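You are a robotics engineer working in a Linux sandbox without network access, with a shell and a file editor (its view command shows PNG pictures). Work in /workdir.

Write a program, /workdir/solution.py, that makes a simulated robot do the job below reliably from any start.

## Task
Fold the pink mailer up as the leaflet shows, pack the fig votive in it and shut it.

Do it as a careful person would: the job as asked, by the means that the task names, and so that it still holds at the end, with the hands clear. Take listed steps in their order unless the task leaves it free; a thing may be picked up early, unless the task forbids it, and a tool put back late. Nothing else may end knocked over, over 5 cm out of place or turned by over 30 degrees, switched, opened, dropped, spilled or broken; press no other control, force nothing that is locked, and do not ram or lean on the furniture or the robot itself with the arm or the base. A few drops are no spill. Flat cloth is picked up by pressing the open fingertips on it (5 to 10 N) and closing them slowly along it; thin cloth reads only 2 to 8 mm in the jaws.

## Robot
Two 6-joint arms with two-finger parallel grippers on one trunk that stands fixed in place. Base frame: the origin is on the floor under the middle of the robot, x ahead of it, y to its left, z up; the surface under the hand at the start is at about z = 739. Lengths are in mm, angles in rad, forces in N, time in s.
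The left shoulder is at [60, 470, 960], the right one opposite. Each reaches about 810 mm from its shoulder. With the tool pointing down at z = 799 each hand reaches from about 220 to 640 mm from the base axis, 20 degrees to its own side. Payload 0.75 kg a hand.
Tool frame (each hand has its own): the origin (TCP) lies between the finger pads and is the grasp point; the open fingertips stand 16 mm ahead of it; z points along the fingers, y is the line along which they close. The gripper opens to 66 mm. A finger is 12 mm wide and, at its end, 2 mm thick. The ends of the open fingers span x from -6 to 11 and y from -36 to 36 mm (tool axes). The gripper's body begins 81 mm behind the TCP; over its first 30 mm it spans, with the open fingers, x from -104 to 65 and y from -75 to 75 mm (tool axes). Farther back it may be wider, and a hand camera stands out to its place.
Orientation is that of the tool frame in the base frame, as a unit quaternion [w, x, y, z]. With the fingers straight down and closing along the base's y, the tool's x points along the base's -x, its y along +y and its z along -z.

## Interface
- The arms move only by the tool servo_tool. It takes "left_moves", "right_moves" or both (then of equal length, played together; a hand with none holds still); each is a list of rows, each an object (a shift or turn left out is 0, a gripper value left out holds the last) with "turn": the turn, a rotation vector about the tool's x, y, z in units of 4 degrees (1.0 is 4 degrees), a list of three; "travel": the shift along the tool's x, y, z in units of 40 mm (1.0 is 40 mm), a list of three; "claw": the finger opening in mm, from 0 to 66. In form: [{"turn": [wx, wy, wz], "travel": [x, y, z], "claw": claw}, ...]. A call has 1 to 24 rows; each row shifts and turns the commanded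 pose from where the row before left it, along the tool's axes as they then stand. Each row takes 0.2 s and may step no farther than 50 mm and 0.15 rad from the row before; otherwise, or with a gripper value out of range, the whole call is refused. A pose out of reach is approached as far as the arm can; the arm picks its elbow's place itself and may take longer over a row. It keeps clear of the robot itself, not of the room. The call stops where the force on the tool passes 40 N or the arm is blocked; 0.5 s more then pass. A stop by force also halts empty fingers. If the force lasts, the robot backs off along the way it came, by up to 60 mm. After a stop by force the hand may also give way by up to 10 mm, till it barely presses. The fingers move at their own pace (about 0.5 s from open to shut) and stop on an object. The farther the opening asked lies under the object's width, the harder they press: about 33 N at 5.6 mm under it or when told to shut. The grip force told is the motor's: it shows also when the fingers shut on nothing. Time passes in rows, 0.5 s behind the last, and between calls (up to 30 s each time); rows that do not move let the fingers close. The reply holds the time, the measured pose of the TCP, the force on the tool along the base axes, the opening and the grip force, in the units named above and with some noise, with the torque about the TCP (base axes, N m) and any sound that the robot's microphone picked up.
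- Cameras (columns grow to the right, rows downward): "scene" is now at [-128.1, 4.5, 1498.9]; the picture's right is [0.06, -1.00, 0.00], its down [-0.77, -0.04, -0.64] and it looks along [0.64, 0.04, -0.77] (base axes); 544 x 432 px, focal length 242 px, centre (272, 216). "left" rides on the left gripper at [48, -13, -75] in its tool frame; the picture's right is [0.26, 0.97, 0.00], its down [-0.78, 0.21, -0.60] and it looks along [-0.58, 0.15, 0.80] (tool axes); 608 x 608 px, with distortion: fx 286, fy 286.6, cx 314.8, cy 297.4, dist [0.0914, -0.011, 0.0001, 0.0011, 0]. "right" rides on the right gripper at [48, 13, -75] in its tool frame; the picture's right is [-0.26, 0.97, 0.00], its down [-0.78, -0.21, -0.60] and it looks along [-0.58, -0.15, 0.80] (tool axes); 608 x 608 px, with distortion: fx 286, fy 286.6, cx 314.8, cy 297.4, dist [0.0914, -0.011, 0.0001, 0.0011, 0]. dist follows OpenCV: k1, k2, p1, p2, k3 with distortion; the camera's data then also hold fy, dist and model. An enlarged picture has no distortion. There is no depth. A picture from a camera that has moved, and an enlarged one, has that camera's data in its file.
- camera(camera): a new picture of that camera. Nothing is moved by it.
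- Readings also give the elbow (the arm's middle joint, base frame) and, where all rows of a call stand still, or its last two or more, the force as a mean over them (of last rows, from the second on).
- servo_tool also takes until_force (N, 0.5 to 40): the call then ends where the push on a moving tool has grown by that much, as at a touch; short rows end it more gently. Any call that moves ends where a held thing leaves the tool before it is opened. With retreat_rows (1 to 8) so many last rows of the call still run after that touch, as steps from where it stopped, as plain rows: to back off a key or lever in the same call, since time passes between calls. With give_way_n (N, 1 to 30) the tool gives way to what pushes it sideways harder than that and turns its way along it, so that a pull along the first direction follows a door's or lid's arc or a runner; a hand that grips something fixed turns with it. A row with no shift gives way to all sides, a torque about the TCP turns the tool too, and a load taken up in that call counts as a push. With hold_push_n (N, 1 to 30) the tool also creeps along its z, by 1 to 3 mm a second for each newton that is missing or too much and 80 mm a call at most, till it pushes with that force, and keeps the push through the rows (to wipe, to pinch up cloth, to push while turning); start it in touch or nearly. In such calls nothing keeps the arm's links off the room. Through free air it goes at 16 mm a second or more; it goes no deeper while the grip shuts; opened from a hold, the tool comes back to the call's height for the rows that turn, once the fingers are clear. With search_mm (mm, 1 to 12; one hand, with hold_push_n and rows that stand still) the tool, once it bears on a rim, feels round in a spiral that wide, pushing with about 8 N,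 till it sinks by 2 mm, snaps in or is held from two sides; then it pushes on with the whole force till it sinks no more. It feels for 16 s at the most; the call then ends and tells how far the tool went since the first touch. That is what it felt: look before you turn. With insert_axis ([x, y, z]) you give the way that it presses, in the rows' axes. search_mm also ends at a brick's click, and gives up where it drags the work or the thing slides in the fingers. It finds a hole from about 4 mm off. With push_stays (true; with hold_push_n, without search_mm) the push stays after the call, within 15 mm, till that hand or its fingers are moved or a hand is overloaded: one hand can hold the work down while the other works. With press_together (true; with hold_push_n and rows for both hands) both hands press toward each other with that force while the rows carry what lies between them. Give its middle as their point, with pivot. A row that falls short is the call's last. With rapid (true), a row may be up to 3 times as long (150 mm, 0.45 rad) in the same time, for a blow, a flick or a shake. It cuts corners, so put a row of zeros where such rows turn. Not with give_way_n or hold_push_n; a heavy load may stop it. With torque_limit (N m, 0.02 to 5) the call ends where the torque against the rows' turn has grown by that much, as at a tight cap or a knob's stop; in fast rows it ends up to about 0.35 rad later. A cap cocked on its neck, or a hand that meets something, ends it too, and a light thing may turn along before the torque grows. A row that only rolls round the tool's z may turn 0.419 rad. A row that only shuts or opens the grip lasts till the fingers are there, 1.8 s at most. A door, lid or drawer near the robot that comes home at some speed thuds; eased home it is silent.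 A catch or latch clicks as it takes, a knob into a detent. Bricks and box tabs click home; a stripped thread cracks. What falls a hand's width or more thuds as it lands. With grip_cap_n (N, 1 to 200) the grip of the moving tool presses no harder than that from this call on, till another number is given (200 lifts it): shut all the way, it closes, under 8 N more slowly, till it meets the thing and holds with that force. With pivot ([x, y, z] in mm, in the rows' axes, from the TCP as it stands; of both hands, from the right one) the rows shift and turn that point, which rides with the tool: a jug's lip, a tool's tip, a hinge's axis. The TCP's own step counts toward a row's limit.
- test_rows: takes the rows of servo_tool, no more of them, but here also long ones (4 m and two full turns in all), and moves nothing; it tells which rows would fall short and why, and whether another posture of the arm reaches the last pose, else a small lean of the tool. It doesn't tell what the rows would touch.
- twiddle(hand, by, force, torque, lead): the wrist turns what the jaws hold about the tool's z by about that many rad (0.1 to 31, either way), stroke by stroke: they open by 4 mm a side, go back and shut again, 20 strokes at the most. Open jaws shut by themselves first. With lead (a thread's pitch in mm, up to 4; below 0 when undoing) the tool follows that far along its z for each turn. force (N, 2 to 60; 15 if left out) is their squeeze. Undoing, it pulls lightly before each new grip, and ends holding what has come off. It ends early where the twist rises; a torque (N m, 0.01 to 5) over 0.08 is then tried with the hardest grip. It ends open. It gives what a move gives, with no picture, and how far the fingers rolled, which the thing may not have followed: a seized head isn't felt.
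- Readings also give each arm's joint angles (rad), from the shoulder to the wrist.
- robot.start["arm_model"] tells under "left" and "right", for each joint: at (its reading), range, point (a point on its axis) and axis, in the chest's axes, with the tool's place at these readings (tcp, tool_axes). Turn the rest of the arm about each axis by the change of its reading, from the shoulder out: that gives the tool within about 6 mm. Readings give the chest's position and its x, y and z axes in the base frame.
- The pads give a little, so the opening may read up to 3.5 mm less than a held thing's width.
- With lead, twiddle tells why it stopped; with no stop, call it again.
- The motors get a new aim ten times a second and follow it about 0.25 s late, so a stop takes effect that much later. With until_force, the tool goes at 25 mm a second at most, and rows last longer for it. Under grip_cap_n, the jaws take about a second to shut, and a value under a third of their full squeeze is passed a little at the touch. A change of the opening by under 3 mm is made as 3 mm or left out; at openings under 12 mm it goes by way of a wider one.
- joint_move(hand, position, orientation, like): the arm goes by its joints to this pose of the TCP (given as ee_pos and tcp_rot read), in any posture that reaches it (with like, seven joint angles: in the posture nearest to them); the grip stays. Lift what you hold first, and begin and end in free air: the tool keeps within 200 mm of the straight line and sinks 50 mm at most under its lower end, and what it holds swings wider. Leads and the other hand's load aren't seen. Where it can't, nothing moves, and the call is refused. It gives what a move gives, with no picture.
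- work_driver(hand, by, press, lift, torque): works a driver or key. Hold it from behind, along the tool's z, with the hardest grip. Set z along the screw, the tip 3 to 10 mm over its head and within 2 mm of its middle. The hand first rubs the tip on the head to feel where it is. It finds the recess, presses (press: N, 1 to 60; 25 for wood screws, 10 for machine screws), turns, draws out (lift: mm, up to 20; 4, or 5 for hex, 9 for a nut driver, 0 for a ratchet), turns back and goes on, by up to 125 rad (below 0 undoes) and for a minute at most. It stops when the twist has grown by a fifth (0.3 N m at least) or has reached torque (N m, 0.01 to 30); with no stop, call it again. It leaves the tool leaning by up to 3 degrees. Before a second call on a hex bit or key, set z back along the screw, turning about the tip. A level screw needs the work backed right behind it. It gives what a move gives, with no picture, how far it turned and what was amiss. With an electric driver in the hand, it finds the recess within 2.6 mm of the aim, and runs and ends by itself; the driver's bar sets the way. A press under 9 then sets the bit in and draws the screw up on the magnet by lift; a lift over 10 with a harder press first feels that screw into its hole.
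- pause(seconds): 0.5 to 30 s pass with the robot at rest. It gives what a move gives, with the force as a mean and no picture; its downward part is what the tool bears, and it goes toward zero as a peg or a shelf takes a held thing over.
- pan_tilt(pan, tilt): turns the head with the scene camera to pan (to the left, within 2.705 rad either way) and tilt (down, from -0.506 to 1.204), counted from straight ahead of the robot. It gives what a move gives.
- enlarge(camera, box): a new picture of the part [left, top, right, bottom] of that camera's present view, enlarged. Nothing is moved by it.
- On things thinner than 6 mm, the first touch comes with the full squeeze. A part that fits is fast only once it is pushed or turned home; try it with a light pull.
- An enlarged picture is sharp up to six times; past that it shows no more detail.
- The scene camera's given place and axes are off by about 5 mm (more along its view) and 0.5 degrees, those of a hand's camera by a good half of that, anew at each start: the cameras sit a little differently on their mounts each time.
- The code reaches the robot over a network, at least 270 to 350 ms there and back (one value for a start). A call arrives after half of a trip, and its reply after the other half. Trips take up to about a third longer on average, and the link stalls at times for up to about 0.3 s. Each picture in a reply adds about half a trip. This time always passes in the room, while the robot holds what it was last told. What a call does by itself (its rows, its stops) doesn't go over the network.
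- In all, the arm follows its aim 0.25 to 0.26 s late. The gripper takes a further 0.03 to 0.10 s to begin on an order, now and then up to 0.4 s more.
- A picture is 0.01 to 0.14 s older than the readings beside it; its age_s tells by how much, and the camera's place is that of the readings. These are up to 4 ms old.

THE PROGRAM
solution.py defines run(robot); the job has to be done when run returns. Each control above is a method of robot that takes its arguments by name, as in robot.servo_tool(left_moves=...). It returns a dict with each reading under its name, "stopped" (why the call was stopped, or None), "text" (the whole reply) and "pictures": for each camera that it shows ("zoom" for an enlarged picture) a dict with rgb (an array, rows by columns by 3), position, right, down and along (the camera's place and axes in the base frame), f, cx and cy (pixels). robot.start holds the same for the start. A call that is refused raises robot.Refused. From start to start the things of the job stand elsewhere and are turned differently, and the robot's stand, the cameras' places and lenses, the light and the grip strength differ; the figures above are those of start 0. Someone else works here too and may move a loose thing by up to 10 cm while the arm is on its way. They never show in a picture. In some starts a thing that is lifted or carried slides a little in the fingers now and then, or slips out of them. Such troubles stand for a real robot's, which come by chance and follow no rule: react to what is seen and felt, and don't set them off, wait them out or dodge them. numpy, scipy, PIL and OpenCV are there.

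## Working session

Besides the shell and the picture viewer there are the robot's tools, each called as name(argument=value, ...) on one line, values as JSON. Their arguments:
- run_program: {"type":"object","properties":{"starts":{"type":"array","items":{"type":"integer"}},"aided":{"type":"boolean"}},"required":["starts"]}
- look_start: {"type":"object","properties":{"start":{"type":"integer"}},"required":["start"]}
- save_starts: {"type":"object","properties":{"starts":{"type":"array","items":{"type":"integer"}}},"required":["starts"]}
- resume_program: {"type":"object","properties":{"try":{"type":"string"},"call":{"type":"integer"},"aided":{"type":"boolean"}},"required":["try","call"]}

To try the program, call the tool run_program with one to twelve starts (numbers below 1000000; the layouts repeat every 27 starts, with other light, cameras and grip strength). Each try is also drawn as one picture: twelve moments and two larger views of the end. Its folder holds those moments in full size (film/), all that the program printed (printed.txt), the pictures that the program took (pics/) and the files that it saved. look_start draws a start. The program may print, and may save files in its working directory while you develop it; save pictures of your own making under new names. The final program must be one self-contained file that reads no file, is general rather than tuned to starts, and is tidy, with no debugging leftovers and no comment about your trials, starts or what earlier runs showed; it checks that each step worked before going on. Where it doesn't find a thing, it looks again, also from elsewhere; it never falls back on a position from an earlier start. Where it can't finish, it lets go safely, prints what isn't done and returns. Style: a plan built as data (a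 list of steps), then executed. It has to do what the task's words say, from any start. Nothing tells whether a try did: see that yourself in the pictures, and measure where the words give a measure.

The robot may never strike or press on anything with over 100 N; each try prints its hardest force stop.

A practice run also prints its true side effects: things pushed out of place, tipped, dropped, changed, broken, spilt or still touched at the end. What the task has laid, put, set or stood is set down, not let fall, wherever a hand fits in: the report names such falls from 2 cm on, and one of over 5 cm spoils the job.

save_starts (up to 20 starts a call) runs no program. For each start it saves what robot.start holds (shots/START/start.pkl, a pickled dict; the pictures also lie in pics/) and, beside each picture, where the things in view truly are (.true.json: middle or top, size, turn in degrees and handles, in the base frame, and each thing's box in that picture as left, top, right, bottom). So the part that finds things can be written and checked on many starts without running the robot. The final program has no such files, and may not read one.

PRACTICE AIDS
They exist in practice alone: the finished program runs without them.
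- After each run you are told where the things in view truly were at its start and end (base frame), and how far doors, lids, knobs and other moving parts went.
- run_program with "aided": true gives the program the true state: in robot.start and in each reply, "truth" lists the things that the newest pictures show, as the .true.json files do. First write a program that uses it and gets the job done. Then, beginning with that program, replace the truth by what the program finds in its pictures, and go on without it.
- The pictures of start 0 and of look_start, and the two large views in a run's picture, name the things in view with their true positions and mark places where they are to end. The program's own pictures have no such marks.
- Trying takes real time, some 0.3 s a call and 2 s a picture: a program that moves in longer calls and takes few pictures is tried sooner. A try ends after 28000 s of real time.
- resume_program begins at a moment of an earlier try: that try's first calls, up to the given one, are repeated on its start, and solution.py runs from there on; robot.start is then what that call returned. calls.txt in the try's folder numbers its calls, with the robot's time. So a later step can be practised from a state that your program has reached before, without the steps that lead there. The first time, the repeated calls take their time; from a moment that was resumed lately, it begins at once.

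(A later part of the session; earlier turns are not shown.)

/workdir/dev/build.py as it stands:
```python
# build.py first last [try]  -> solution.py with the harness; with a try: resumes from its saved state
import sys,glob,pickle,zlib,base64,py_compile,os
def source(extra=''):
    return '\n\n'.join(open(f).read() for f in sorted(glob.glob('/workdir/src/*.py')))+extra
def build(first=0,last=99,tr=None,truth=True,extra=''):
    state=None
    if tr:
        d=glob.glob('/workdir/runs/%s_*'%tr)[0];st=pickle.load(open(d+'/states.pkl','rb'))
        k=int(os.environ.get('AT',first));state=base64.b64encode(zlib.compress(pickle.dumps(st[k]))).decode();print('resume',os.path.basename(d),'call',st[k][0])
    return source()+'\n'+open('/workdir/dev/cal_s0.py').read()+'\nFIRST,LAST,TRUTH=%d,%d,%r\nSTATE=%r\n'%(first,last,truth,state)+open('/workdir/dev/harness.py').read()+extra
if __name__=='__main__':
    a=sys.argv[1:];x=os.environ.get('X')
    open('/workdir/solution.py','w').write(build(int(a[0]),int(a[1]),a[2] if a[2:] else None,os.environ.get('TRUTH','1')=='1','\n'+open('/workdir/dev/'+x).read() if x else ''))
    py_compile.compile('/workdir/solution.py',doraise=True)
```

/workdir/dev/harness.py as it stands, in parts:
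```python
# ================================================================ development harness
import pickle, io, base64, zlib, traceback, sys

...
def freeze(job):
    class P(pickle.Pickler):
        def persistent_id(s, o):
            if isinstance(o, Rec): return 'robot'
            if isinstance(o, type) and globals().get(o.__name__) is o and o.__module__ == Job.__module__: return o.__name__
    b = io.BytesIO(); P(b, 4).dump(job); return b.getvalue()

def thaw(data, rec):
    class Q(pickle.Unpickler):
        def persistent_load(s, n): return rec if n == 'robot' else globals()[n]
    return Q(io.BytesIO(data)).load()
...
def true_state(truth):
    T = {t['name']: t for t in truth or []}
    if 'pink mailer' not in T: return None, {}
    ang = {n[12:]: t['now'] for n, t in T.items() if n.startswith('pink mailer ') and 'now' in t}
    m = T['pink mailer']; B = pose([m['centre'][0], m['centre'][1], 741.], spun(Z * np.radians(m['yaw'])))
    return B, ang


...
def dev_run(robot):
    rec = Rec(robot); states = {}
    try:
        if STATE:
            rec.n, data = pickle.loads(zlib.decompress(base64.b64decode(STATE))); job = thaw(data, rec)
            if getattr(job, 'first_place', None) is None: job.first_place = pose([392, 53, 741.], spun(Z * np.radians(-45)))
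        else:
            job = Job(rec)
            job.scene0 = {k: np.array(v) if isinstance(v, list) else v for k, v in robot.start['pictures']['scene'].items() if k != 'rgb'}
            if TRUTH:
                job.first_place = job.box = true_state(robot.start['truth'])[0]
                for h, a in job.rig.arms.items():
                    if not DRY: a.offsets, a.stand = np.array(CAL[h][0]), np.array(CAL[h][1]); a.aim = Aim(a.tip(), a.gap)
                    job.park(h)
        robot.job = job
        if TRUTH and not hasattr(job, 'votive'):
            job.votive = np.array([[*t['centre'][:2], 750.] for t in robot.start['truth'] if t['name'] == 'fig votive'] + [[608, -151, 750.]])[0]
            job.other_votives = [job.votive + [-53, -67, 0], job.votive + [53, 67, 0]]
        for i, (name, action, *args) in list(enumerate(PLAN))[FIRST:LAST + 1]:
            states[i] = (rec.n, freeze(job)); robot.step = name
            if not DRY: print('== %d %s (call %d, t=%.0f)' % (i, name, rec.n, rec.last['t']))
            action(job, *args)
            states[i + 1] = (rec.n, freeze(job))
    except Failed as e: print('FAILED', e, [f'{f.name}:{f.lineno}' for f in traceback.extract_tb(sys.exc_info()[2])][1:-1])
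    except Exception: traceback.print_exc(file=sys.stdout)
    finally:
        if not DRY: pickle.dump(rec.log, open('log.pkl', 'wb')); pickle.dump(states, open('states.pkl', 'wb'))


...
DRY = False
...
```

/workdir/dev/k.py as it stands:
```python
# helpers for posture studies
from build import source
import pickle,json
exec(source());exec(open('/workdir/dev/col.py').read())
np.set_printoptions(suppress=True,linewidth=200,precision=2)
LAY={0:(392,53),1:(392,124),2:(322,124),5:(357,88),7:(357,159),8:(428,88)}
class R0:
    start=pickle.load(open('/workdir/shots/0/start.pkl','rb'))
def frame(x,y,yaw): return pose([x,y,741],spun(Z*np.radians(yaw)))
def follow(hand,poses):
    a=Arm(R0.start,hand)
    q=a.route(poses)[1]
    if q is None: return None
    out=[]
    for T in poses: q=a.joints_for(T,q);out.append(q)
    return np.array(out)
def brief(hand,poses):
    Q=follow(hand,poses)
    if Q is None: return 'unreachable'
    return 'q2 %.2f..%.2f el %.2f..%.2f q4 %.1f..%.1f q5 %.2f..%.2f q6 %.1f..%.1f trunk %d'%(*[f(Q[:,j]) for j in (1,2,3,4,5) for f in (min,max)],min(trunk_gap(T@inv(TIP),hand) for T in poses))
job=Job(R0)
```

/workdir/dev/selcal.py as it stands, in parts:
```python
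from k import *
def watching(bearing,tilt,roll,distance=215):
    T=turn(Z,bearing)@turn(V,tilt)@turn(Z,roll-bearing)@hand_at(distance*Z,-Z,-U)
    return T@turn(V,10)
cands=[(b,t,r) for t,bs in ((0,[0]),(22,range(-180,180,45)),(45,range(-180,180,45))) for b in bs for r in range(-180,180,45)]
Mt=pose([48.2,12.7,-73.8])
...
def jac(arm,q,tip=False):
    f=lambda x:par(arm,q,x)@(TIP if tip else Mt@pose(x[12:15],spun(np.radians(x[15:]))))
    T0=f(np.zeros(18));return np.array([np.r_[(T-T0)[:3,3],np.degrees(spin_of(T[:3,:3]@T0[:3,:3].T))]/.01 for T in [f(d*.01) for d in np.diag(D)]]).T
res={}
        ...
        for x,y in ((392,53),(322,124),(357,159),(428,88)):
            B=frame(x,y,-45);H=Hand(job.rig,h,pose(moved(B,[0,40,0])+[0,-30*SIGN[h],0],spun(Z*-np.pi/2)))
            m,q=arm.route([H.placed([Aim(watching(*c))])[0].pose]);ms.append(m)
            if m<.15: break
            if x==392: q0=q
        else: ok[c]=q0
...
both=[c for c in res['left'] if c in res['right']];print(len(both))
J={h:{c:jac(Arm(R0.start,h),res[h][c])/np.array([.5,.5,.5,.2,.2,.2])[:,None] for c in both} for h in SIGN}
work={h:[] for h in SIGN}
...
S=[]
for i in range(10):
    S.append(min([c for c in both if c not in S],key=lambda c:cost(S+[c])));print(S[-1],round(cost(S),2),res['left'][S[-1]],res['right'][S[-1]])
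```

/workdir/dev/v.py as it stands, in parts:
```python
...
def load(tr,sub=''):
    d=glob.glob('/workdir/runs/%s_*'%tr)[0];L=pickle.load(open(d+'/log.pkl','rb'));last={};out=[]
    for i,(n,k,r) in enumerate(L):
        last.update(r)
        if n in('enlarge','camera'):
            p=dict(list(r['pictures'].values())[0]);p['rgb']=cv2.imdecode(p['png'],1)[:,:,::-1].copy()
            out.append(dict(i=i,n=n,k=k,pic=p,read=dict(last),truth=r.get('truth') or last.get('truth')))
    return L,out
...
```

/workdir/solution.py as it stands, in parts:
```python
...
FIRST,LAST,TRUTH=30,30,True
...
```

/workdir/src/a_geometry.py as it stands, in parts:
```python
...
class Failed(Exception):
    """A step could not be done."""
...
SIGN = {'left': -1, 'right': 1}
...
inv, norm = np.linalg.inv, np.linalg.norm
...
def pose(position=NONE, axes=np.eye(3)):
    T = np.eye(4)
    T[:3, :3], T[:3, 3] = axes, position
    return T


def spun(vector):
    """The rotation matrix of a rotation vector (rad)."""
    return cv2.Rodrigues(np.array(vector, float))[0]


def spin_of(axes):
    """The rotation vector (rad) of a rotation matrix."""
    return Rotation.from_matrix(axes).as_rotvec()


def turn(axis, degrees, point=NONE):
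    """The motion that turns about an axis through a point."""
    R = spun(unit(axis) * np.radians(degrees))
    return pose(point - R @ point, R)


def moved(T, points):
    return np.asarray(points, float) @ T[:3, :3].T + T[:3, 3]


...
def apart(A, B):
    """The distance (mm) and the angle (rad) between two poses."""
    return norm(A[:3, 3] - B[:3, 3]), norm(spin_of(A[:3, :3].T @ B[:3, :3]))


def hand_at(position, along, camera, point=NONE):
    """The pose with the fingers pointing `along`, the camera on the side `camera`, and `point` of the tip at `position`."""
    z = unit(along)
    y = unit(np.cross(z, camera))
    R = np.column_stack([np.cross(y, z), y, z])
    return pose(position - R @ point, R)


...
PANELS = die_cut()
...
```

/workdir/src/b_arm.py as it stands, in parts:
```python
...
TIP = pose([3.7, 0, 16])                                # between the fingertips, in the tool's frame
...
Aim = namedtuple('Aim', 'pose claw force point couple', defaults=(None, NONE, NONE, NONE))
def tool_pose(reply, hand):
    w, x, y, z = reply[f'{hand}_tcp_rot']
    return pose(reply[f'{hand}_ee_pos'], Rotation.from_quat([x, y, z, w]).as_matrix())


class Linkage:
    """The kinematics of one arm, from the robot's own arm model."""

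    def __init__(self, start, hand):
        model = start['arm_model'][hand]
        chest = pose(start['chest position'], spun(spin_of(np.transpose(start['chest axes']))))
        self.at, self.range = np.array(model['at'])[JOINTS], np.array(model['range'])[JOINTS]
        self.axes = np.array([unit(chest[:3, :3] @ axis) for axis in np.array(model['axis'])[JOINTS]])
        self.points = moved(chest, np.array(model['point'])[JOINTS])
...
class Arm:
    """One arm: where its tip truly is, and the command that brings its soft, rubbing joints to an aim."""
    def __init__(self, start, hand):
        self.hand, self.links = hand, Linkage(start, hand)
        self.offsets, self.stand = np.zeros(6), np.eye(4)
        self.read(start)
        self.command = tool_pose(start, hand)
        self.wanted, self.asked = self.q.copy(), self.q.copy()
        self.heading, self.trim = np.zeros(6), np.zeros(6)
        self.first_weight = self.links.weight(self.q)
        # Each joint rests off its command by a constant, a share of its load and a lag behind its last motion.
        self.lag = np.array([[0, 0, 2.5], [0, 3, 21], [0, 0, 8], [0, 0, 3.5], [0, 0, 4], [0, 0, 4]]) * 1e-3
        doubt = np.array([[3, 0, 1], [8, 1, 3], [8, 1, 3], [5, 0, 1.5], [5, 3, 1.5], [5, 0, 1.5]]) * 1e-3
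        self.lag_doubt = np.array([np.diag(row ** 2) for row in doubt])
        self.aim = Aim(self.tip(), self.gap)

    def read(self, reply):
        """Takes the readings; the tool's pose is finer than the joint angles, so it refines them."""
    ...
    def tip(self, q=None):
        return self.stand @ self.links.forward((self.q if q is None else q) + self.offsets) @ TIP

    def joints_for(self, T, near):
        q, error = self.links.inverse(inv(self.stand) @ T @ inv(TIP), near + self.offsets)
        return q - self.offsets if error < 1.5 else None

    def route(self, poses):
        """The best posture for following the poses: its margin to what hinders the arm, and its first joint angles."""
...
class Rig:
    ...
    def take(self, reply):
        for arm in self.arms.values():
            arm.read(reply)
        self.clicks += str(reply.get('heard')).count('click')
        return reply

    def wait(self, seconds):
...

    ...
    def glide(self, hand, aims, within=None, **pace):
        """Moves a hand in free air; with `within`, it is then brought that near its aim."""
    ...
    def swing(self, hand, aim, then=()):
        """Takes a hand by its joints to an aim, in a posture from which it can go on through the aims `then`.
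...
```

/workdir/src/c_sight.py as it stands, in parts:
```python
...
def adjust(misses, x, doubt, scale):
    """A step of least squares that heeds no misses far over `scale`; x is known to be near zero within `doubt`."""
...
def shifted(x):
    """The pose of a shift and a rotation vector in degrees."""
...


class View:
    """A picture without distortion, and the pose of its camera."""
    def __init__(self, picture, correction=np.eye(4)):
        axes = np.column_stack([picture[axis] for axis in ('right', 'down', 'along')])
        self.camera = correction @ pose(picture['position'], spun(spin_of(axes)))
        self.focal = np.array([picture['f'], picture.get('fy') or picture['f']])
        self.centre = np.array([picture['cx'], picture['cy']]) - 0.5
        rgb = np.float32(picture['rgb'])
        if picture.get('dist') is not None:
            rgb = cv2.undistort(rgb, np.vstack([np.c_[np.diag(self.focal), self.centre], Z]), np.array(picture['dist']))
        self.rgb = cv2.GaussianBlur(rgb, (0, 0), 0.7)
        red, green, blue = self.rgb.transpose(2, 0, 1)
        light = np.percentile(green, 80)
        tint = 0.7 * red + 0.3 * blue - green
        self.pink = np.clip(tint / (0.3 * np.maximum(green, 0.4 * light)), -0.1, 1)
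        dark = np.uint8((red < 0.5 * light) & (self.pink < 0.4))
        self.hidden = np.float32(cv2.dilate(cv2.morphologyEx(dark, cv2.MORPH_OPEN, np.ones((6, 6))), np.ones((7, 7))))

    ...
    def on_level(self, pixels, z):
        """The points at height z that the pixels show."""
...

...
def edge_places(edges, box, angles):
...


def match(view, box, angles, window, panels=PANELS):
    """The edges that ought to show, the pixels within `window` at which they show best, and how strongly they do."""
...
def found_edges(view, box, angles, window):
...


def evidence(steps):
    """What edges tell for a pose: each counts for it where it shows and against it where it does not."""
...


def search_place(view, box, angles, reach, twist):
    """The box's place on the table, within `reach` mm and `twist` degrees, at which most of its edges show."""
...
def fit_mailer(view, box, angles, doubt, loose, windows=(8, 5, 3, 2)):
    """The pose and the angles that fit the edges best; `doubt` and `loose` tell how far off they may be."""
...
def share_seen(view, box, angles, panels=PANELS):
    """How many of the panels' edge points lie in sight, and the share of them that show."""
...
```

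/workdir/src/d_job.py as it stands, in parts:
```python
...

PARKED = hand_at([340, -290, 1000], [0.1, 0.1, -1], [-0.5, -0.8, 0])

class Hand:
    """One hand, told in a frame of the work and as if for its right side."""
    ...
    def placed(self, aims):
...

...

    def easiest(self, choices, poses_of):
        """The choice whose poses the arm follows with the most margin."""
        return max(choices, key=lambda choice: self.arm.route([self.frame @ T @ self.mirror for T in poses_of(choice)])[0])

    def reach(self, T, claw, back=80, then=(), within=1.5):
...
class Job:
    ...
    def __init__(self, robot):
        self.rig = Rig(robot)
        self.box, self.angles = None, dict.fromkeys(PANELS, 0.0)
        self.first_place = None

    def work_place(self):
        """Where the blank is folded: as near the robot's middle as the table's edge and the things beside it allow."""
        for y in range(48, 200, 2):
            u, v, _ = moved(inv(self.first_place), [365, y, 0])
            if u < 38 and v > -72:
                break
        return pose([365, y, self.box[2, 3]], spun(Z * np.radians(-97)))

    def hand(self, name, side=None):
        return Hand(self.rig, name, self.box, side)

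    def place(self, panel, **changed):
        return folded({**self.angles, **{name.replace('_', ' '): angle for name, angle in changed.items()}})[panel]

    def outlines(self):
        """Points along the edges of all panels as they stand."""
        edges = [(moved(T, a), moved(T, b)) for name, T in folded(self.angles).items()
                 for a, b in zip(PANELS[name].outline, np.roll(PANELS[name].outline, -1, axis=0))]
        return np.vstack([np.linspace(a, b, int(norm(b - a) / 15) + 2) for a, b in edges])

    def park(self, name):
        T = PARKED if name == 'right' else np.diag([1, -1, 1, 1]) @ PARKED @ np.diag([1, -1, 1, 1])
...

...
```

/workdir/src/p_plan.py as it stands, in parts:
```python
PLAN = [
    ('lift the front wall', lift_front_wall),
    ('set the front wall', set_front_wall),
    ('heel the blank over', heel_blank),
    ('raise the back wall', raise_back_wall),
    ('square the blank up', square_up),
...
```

```bash
cd /workdir/dev; python3 - <<'E'
s=open('selcal.py').read()
s=s.replace("distance=215","distance=185").replace("m,q=arm.route([H.placed([Aim(watching(*c))])[0].pose])","m,q=arm.route([H.placed([Aim(watching(*c,d))])[0].pose for d in (185,80)])").replace("if m<.15","if m<.1")
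s=s.replace("if x==392: q0=q","if x==392: q0=[q,arm.joints_for(H.placed([Aim(watching(*c,80))])[0].pose,q)]")
s=s.replace("J={h:{c:jac(Arm(R0.start,h),res[h][c])/np.array([.5,.5,.5,.2,.2,.2])[:,None]","J={h:{c:np.vstack([jac(Arm(R0.start,h),q)/np.array([.5,.5,.5,.2,.2,.2])[:,None] for q in res[h][c]])")
s=s.replace("res['left'][S[-1]],res['right'][S[-1]]","res['left'][S[-1]][1],res['right'][S[-1]][1]").replace("[0,40,0])+[0,-30*SIGN[h],0]","[0,10,0])+[0,-30*SIGN[h],0]").replace("(45,range","(40,range").replace("(22,range","(18,range")
s+="print({h:(np.percentile(work[h],[2,25,50,75,98],axis=0)) for h in SIGN})\n"
open('selcal.py','w').write(s)
E
time python3 selcal.py
```

```text
left 71
right 22
15
(0, 18, -90) 5.7 [ 0.77  0.44  1.81  0.18  0.56 -2.48] [ 0.94  0.7   1.34  0.06  0.75 -2.21]
(-90, 40, -45) 3.18 [ 1.22  0.52  2.01 -1.43  0.7  -1.55] [ 1.3   0.78  1.46 -1.11  0.85 -1.92]
(0, 18, 45) 1.22 [0.62 0.55 1.64 0.57 0.88 1.03] [0.8  0.79 1.19 0.48 0.98 1.34]
(0, 40, -45) 0.94 [0.5  0.48 2.09 1.61 0.62 1.48] [0.75 0.62 1.78 1.54 0.46 1.8 ]
(-90, 40, 45) 0.82 [ 1.11  0.46  1.93  2.2  -0.56 -0.52] [ 1.22  0.74  1.38 -0.7   0.8   2.4 ]
(0, 40, 90) 0.73 [ 0.47  0.58  1.78  0.97  0.89 -0.28] [0.69 0.75 1.44 0.92 0.86 0.03]
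(0, 40, -135) 0.68 [ 0.61  0.43  1.99  0.99  0.46 -2.55] [ 0.82  0.61  1.63  0.66  0.46 -2.03]
(0, 40, 0) 0.65 [0.44 0.54 2.   1.44 0.77 0.82] [0.69 0.68 1.71 1.43 0.64 1.09]
(0, 40, 135) 0.62 [ 0.53  0.54  1.77  0.81  0.81 -0.87] [ 0.74  0.73  1.41  0.71  0.83 -0.54]
(-45, 18, -90) 0.6 [ 0.93  0.41  1.9  -0.44  0.45 -1.83] [ 1.08  0.68  1.4  -0.38  0.71 -1.8 ]
{'left': array([[ 0.2 ,  0.22,  1.01, -0.72,  0.28, -1.67],
       [ 0.65,  0.44,  1.43, -0.27,  0.51, -0.63],
       [ 0.92,  0.56,  1.82,  0.07,  0.68,  0.29],
       [ 1.03,  0.71,  2.  ,  0.91,  0.98,  1.34],
       [ 1.25,  0.99,  2.45,  2.06,  1.37,  2.28]]), 'right': array([[ 0.43,  0.33,  1.09, -1.56, -1.32, -1.73],
       [ 0.67,  0.56,  1.42, -0.56, -0.81,  0.31],
       [ 0.89,  0.73,  1.74, -0.1 ,  0.51,  1.16],
       [ 1.02,  0.81,  1.92,  0.46,  0.82,  1.84],
       [ 1.16,  0.93,  2.28,  1.9 ,  1.11,  2.71]])}
real	0m15.634s
user	0m15.783s
sys	0m0.040s
```

```bash
cd /workdir; python3 - <<'E'
p='src/d_job.py';s=open(p).read()
s=s.replace("PARKED = hand_at([340, -290, 1000], [0.1, 0.1, -1], [-0.5, -0.8, 0])","PARKED = hand_at([340, -380, 1020], [0.1, 0.1, -1], [-0.5, -0.8, 0])\nTABLE = 741                                             # roughly; the pictures settle it")
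s=s.replace('''        self.first_place = None

''','''        self.first_place = None
        self.overview, self.correction = None, np.eye(4)

    def turn_head(self, pan, tilt):
        self.rig.take(self.rig.robot.pan_tilt(pan=pan, tilt=tilt))
        self.overview = View(self.rig.robot.camera(camera='scene')['pictures']['scene'], self.correction)

    def close_up(self, points, margin):
        """An enlarged picture from the head that shows the points with so many mm round them."""
        pixels, size = self.overview.pixels(points), np.array(self.overview.pink.shape[1::-1])
        margin *= self.overview.focal[0] / norm(np.mean(points, axis=0) - self.overview.camera[:3, 3])
        half = size * np.clip(((np.ptp(pixels, axis=0) / 2 + margin) / size).max(), 1 / 12, 1 / 2)
        middle = np.clip((pixels.min(0) + pixels.max(0)) / 2, half, size - half)
        box = np.round([*middle - half, *middle + half]).astype(int).tolist()
        return View(self.rig.robot.enlarge(camera='scene', box=box)['pictures']['zoom'], self.correction)

    def hand_view(self, name):
        self.rig.wait(0.5)
        view = View(self.rig.robot.camera(camera=name)['pictures'][name])
        view.camera = self.rig.arms[name].camera()
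        return view

''',1)
open(p,'w').write(s)
p='src/b_arm.py';s=open(p).read()
s=s.replace('''        self.read(start)
        self.command = tool_pose(start, hand)
''','''        self.mount = inv(tool_pose(start, hand)) @ camera_pose(start['pictures'][hand])
        self.read(start)
        self.command = tool_pose(start, hand)
''')
s=s.replace('''class Linkage:''','''def camera_pose(picture):
    axes = np.column_stack([picture[axis] for axis in ('right', 'down', 'along')])
    return pose(picture['position'], spun(spin_of(axes)))


class Linkage:''')
s=s.replace('''    def joints_for(self''','''    def camera(self, q=None):
        return self.tip(q) @ inv(TIP) @ self.mount

    def joints_for(self''')
open(p,'w').write(s)
p='src/c_sight.py';s=open(p).read()
s=s.replace('''        axes = np.column_stack([picture[axis] for axis in ('right', 'down', 'along')])
        self.camera = correction @ pose(picture['position'], spun(spin_of(axes)))
''','''        self.camera = correction @ camera_pose(picture)
''')
open(p,'w').write(s)
E
cat > src/d_setup.py <<'E'
# ---------------------------------------------------------------- finding the blank and gauging the arms by it

BLANK_MIDDLE = np.array([0, 57, 0])
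# From where a hand's camera is shown the blank: the hand's bearing, tilt and roll.
VANTAGES = [(0, 18, 45), (-90, 40, -45), (0, 18, -90), (0, 40, -45), (-90, 40, 45), (0, 40, 90), (0, 40, -135),
            (0, 40, 135), (-45, 18, -90), (-90, 18, 90), (-135, 18, 0)]
# How far off the joints' zeros, the arm's stand and the camera's mount may be.
ARM_DOUBT = np.array([1, 1, 1, 2, 3, 3, 5, 5, 5, 1, 1, 1, 3, 3, 3, 0.3, 0.3, 0.3])


def pink_patch(view):
    """The middle of the largest light pink patch on the table, if it is large enough to be the blank."""
    red, green, _ = view.rgb.transpose(2, 0, 1)
    count, labels, stats, middles = cv2.connectedComponentsWithStats(np.uint8((view.pink > 0.5) & (green > 0.45 * red)))
    largest = 1 + stats[1:, cv2.CC_STAT_AREA].argmax() if count > 1 else 0
    return view.on_level(middles[largest], TABLE) if largest and stats[largest, cv2.CC_STAT_AREA] > 1000 else None


def find_blank(job):
    """Finds the flat blank with the head's camera, and takes it as the measure of where that camera stands."""
    for name in SIGN:
        job.park(name)
    for pan, tilt in [(0.05, 0.9), (0.5, 0.8), (-0.5, 0.8), (0.05, 0.9)]:
        job.turn_head(pan, tilt)
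        middle = pink_patch(job.overview)
        if middle is None:
            continue
        view = job.close_up([middle], 300)
        box = max((search_place(view, pose(middle) @ turn(Z, yaw) @ pose(-BLANK_MIDDLE), job.angles, 70, 15)
                   for yaw in range(0, 360, 30)), key=lambda box: evidence(match(view, box, job.angles, 9)[2]))
        box = fit_mailer(view, box, job.angles, [20, 20, 8, 0.7, 0.7, 5], {}, (16, 8, 5, 3))[0]
        view = job.close_up(moved(box, job.outlines()), 15)
        box = fit_mailer(view, box, job.angles, [20, 20, 8, 0.7, 0.7, 5], {})[0]
        print(share_seen(view, box, job.angles))
        if share_seen(view, box, job.angles)[1] > 0.7:
            job.first_place = job.box = pose(box[:3, 3], spun(Z * np.arctan2(box[1, 0], box[0, 0])))
            job.correction = job.box @ inv(box) @ job.correction
            job.overview.camera = job.box @ inv(box) @ job.overview.camera
            return
    raise Failed('the flat mailer is not in sight')


def gauge_arm(job, name, enough=22):
    """Finds how the arm truly stands and bends, from what its camera sees of the blank in many postures."""
    arm, sights = job.rig.arms[name], []
    hand = Hand(job.rig, name, pose(moved(job.box, 10 * V) - 30 * SIGN[name] * V, spun(-Z * np.pi / 2)))
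    x, mount = np.zeros(len(ARM_DOUBT)), arm.mount

    def believe(x):
        arm.offsets, arm.mount = np.radians(x[:6]), mount @ shifted(x[12:])
        arm.stand = job.box @ shifted(x[6:12]) @ inv(job.box)

    def misses(x):
        believe(x)
        return np.concatenate([((view.pixels(points, arm.camera(q)) - pixels) * sides).sum(1)
                               for view, q, points, pixels, sides in sights])

    for bearing, tilt, roll in VANTAGES:
        far, near = (Aim(turn(Z, bearing) @ turn(V, tilt) @ turn(Z, roll - bearing) @ hand_at(distance * Z, -Z, -U) @ turn(V, 10), 66)
                     for distance in (185, 80))
        if len(sights) >= enough or hand.margin([far.pose, near.pose]) < 0.05 or not hand.swing(far, near):
            continue
        for aim in (near, far):
            view = job.hand_view(name)
            box = search_place(view, job.box, job.angles, 45, 8) if len(sights) < 4 else job.box
            box = fit_mailer(view, box, job.angles, [20, 20, 20, 4, 4, 4], {}, (24, 16, 10, 6, 4, 3))[0]
            count, share = share_seen(view, box, job.angles)
            off = apart(box, job.box)
            if count > 60 and share > 0.6:
                edges, pixels = found_edges(view, box, job.angles, 2)
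                sights.append((view, arm.q, edge_places(edges, job.box, job.angles), pixels, edges.sides))
                for scale in (10, 3, 0.6):
                    x = adjust(misses, x, ARM_DOUBT, scale)
                print(bearing, tilt, roll, count, '%.2f off %.1f %.2f miss %.2f' % (share, off[0], np.degrees(off[1]), np.median(abs(misses(x)))))
                believe(x)
                arm.aim = arm.aim._replace(pose=arm.tip(arm.wanted))
            else: print(bearing, tilt, roll, count, share, 'no')
            hand.glide(aim)
    print(x.round(1).tolist())
    job.park(name)
E
python3 - <<'E'
p='/workdir/src/d_job.py';s=open(p).read()
s=s.replace('''    def easiest(self, choices, poses_of):
        """The choice whose poses the arm follows with the most margin."""
        return max(choices, key=lambda choice: self.arm.route([self.frame @ T @ self.mirror for T in poses_of(choice)])[0])
''','''    def margin(self, poses):
        return self.arm.route([self.frame @ T @ self.mirror for T in poses])[0]

    def easiest(self, choices, poses_of):
        """The choice whose poses the arm follows with the most margin."""
        return max(choices, key=lambda choice: self.margin(poses_of(choice)))
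''')
open(p,'w').write(s)
p='/workdir/src/p_plan.py';s=open(p).read()
s=s.replace("PLAN = [\n","PLAN = [\n    ('find the blank', find_blank),\n    ('gauge the left arm', gauge_arm, 'left'),\n    ('gauge the right arm', gauge_arm, 'right'),\n")
open(p,'w').write(s)
p='/workdir/dev/harness.py';s=open(p).read()
a=s.index("            job.scene0 = {");b=s.index("        robot.job = job")
s=s[:a]+'''            if DRY:
                job.first_place = job.box = true_state(robot.start['truth'])[0]
                for h in SIGN: job.park(h)
'''+s[b:]
s=s.replace("[FIRST:LAST + 1]:","[max(FIRST, 3 * DRY):LAST + 1]:")
s=s.replace("            action(job, *args)\n","            t0 = time.process_time(); action(job, *args)\n            if i == 0 and true_state(rec.last.get('truth'))[0] is not None:\n                job.to_mine = job.box @ inv(true_state(rec.last['truth'])[0]); print('mine-true', (job.box - true_state(rec.last['truth'])[0])[:3, 3].round(1), np.degrees(spin_of(job.to_mine[:3, :3])).round(2), np.degrees(spin_of(job.correction[:3, :3])).round(2))\n            if not DRY and time.process_time() - t0 > 8: print('cpu %.0f' % (time.process_time() - t0))\n")
s=s.replace("import pickle, io,","import time, pickle, io,")
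s=s.replace("            if isinstance(o, Rec): return 'robot'\n","            if isinstance(o, Rec): return 'robot'\n            if isinstance(o, np.ndarray) and o.size > 100000: return ('blank', o.shape)\n")
s=s.replace("return rec if n == 'robot' else globals()[n]","return rec if n == 'robot' else np.zeros(n[1], np.float32) if isinstance(n, tuple) else globals()[n]")
open(p,'w').write(s)
E
cd dev; python3 - <<'E'
from v import *
for s in (0,2,7,12,15,22):
    st=pickle.load(open(f'/workdir/shots/{s}/start.pkl','rb'));v=View(st['pictures']['scene']);m=pink_patch(v)
    A=dict.fromkeys(PANELS,0.);t=time.time()
    box = max((search_place(v, pose(m) @ turn(Z, yaw) @ pose(-BLANK_MIDDLE), A, 70, 15) for yaw in range(0, 360, 30)), key=lambda box: evidence(match(v, box, A, 3)[2]))
    box = fit_mailer(v, box, A, [20, 20, 8, 0.7, 0.7, 5], {}, (5,3,2))[0]
    print(s,m,box[:3,3],np.degrees(spin_of(box[:3,:3])),share_seen(v,box,A),time.time()-t)
E
```

```text
0 [403.05  94.28 741.  ] [388.11  56.04 741.49] [ -0.19  -0.09 -44.67] (np.int64(533), np.float64(0.9718574108818011)) 4.052239418029785
2 [370.85 158.37 741.  ] [322.01 122.89 748.35] [  0.22  -0.59 -44.77] (np.int64(397), np.float64(0.9949622166246851)) 3.290241003036499
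7 [377.62 191.79 741.  ] [357.19 156.04 743.04] [  0.01  -0.45 -44.93] (np.int64(447), np.float64(0.9843400447427293)) 4.486928462982178
12 [427.78 110.92 741.  ] [405.86  75.73 752.5 ] [ -0.25  -0.17 -45.52] (np.int64(540), np.float64(0.9925925925925926)) 4.665229320526123
15 [439.68 140.5  741.  ] [421.22  93.18 744.86] [  0.2   -0.05 -44.54] (np.int64(566), np.float64(0.9787985865724381)) 3.346318483352661
22 [410.25 103.08 741.  ] [384.91  56.89 751.24] [  0.52  -0.08 -45.04] (np.int64(543), np.float64(0.9797421731123389)) 5.149595499038696
```

```bash
cd /workdir; sed -i 's/2, 3, 3, 5, 5, 5, 1, 1, 1, 3/2, 3, 3, 12, 12, 12, 1, 1, 1, 3/' src/d_setup.py; python3 dev/build.py 0 2
```

```text
(no output)
```

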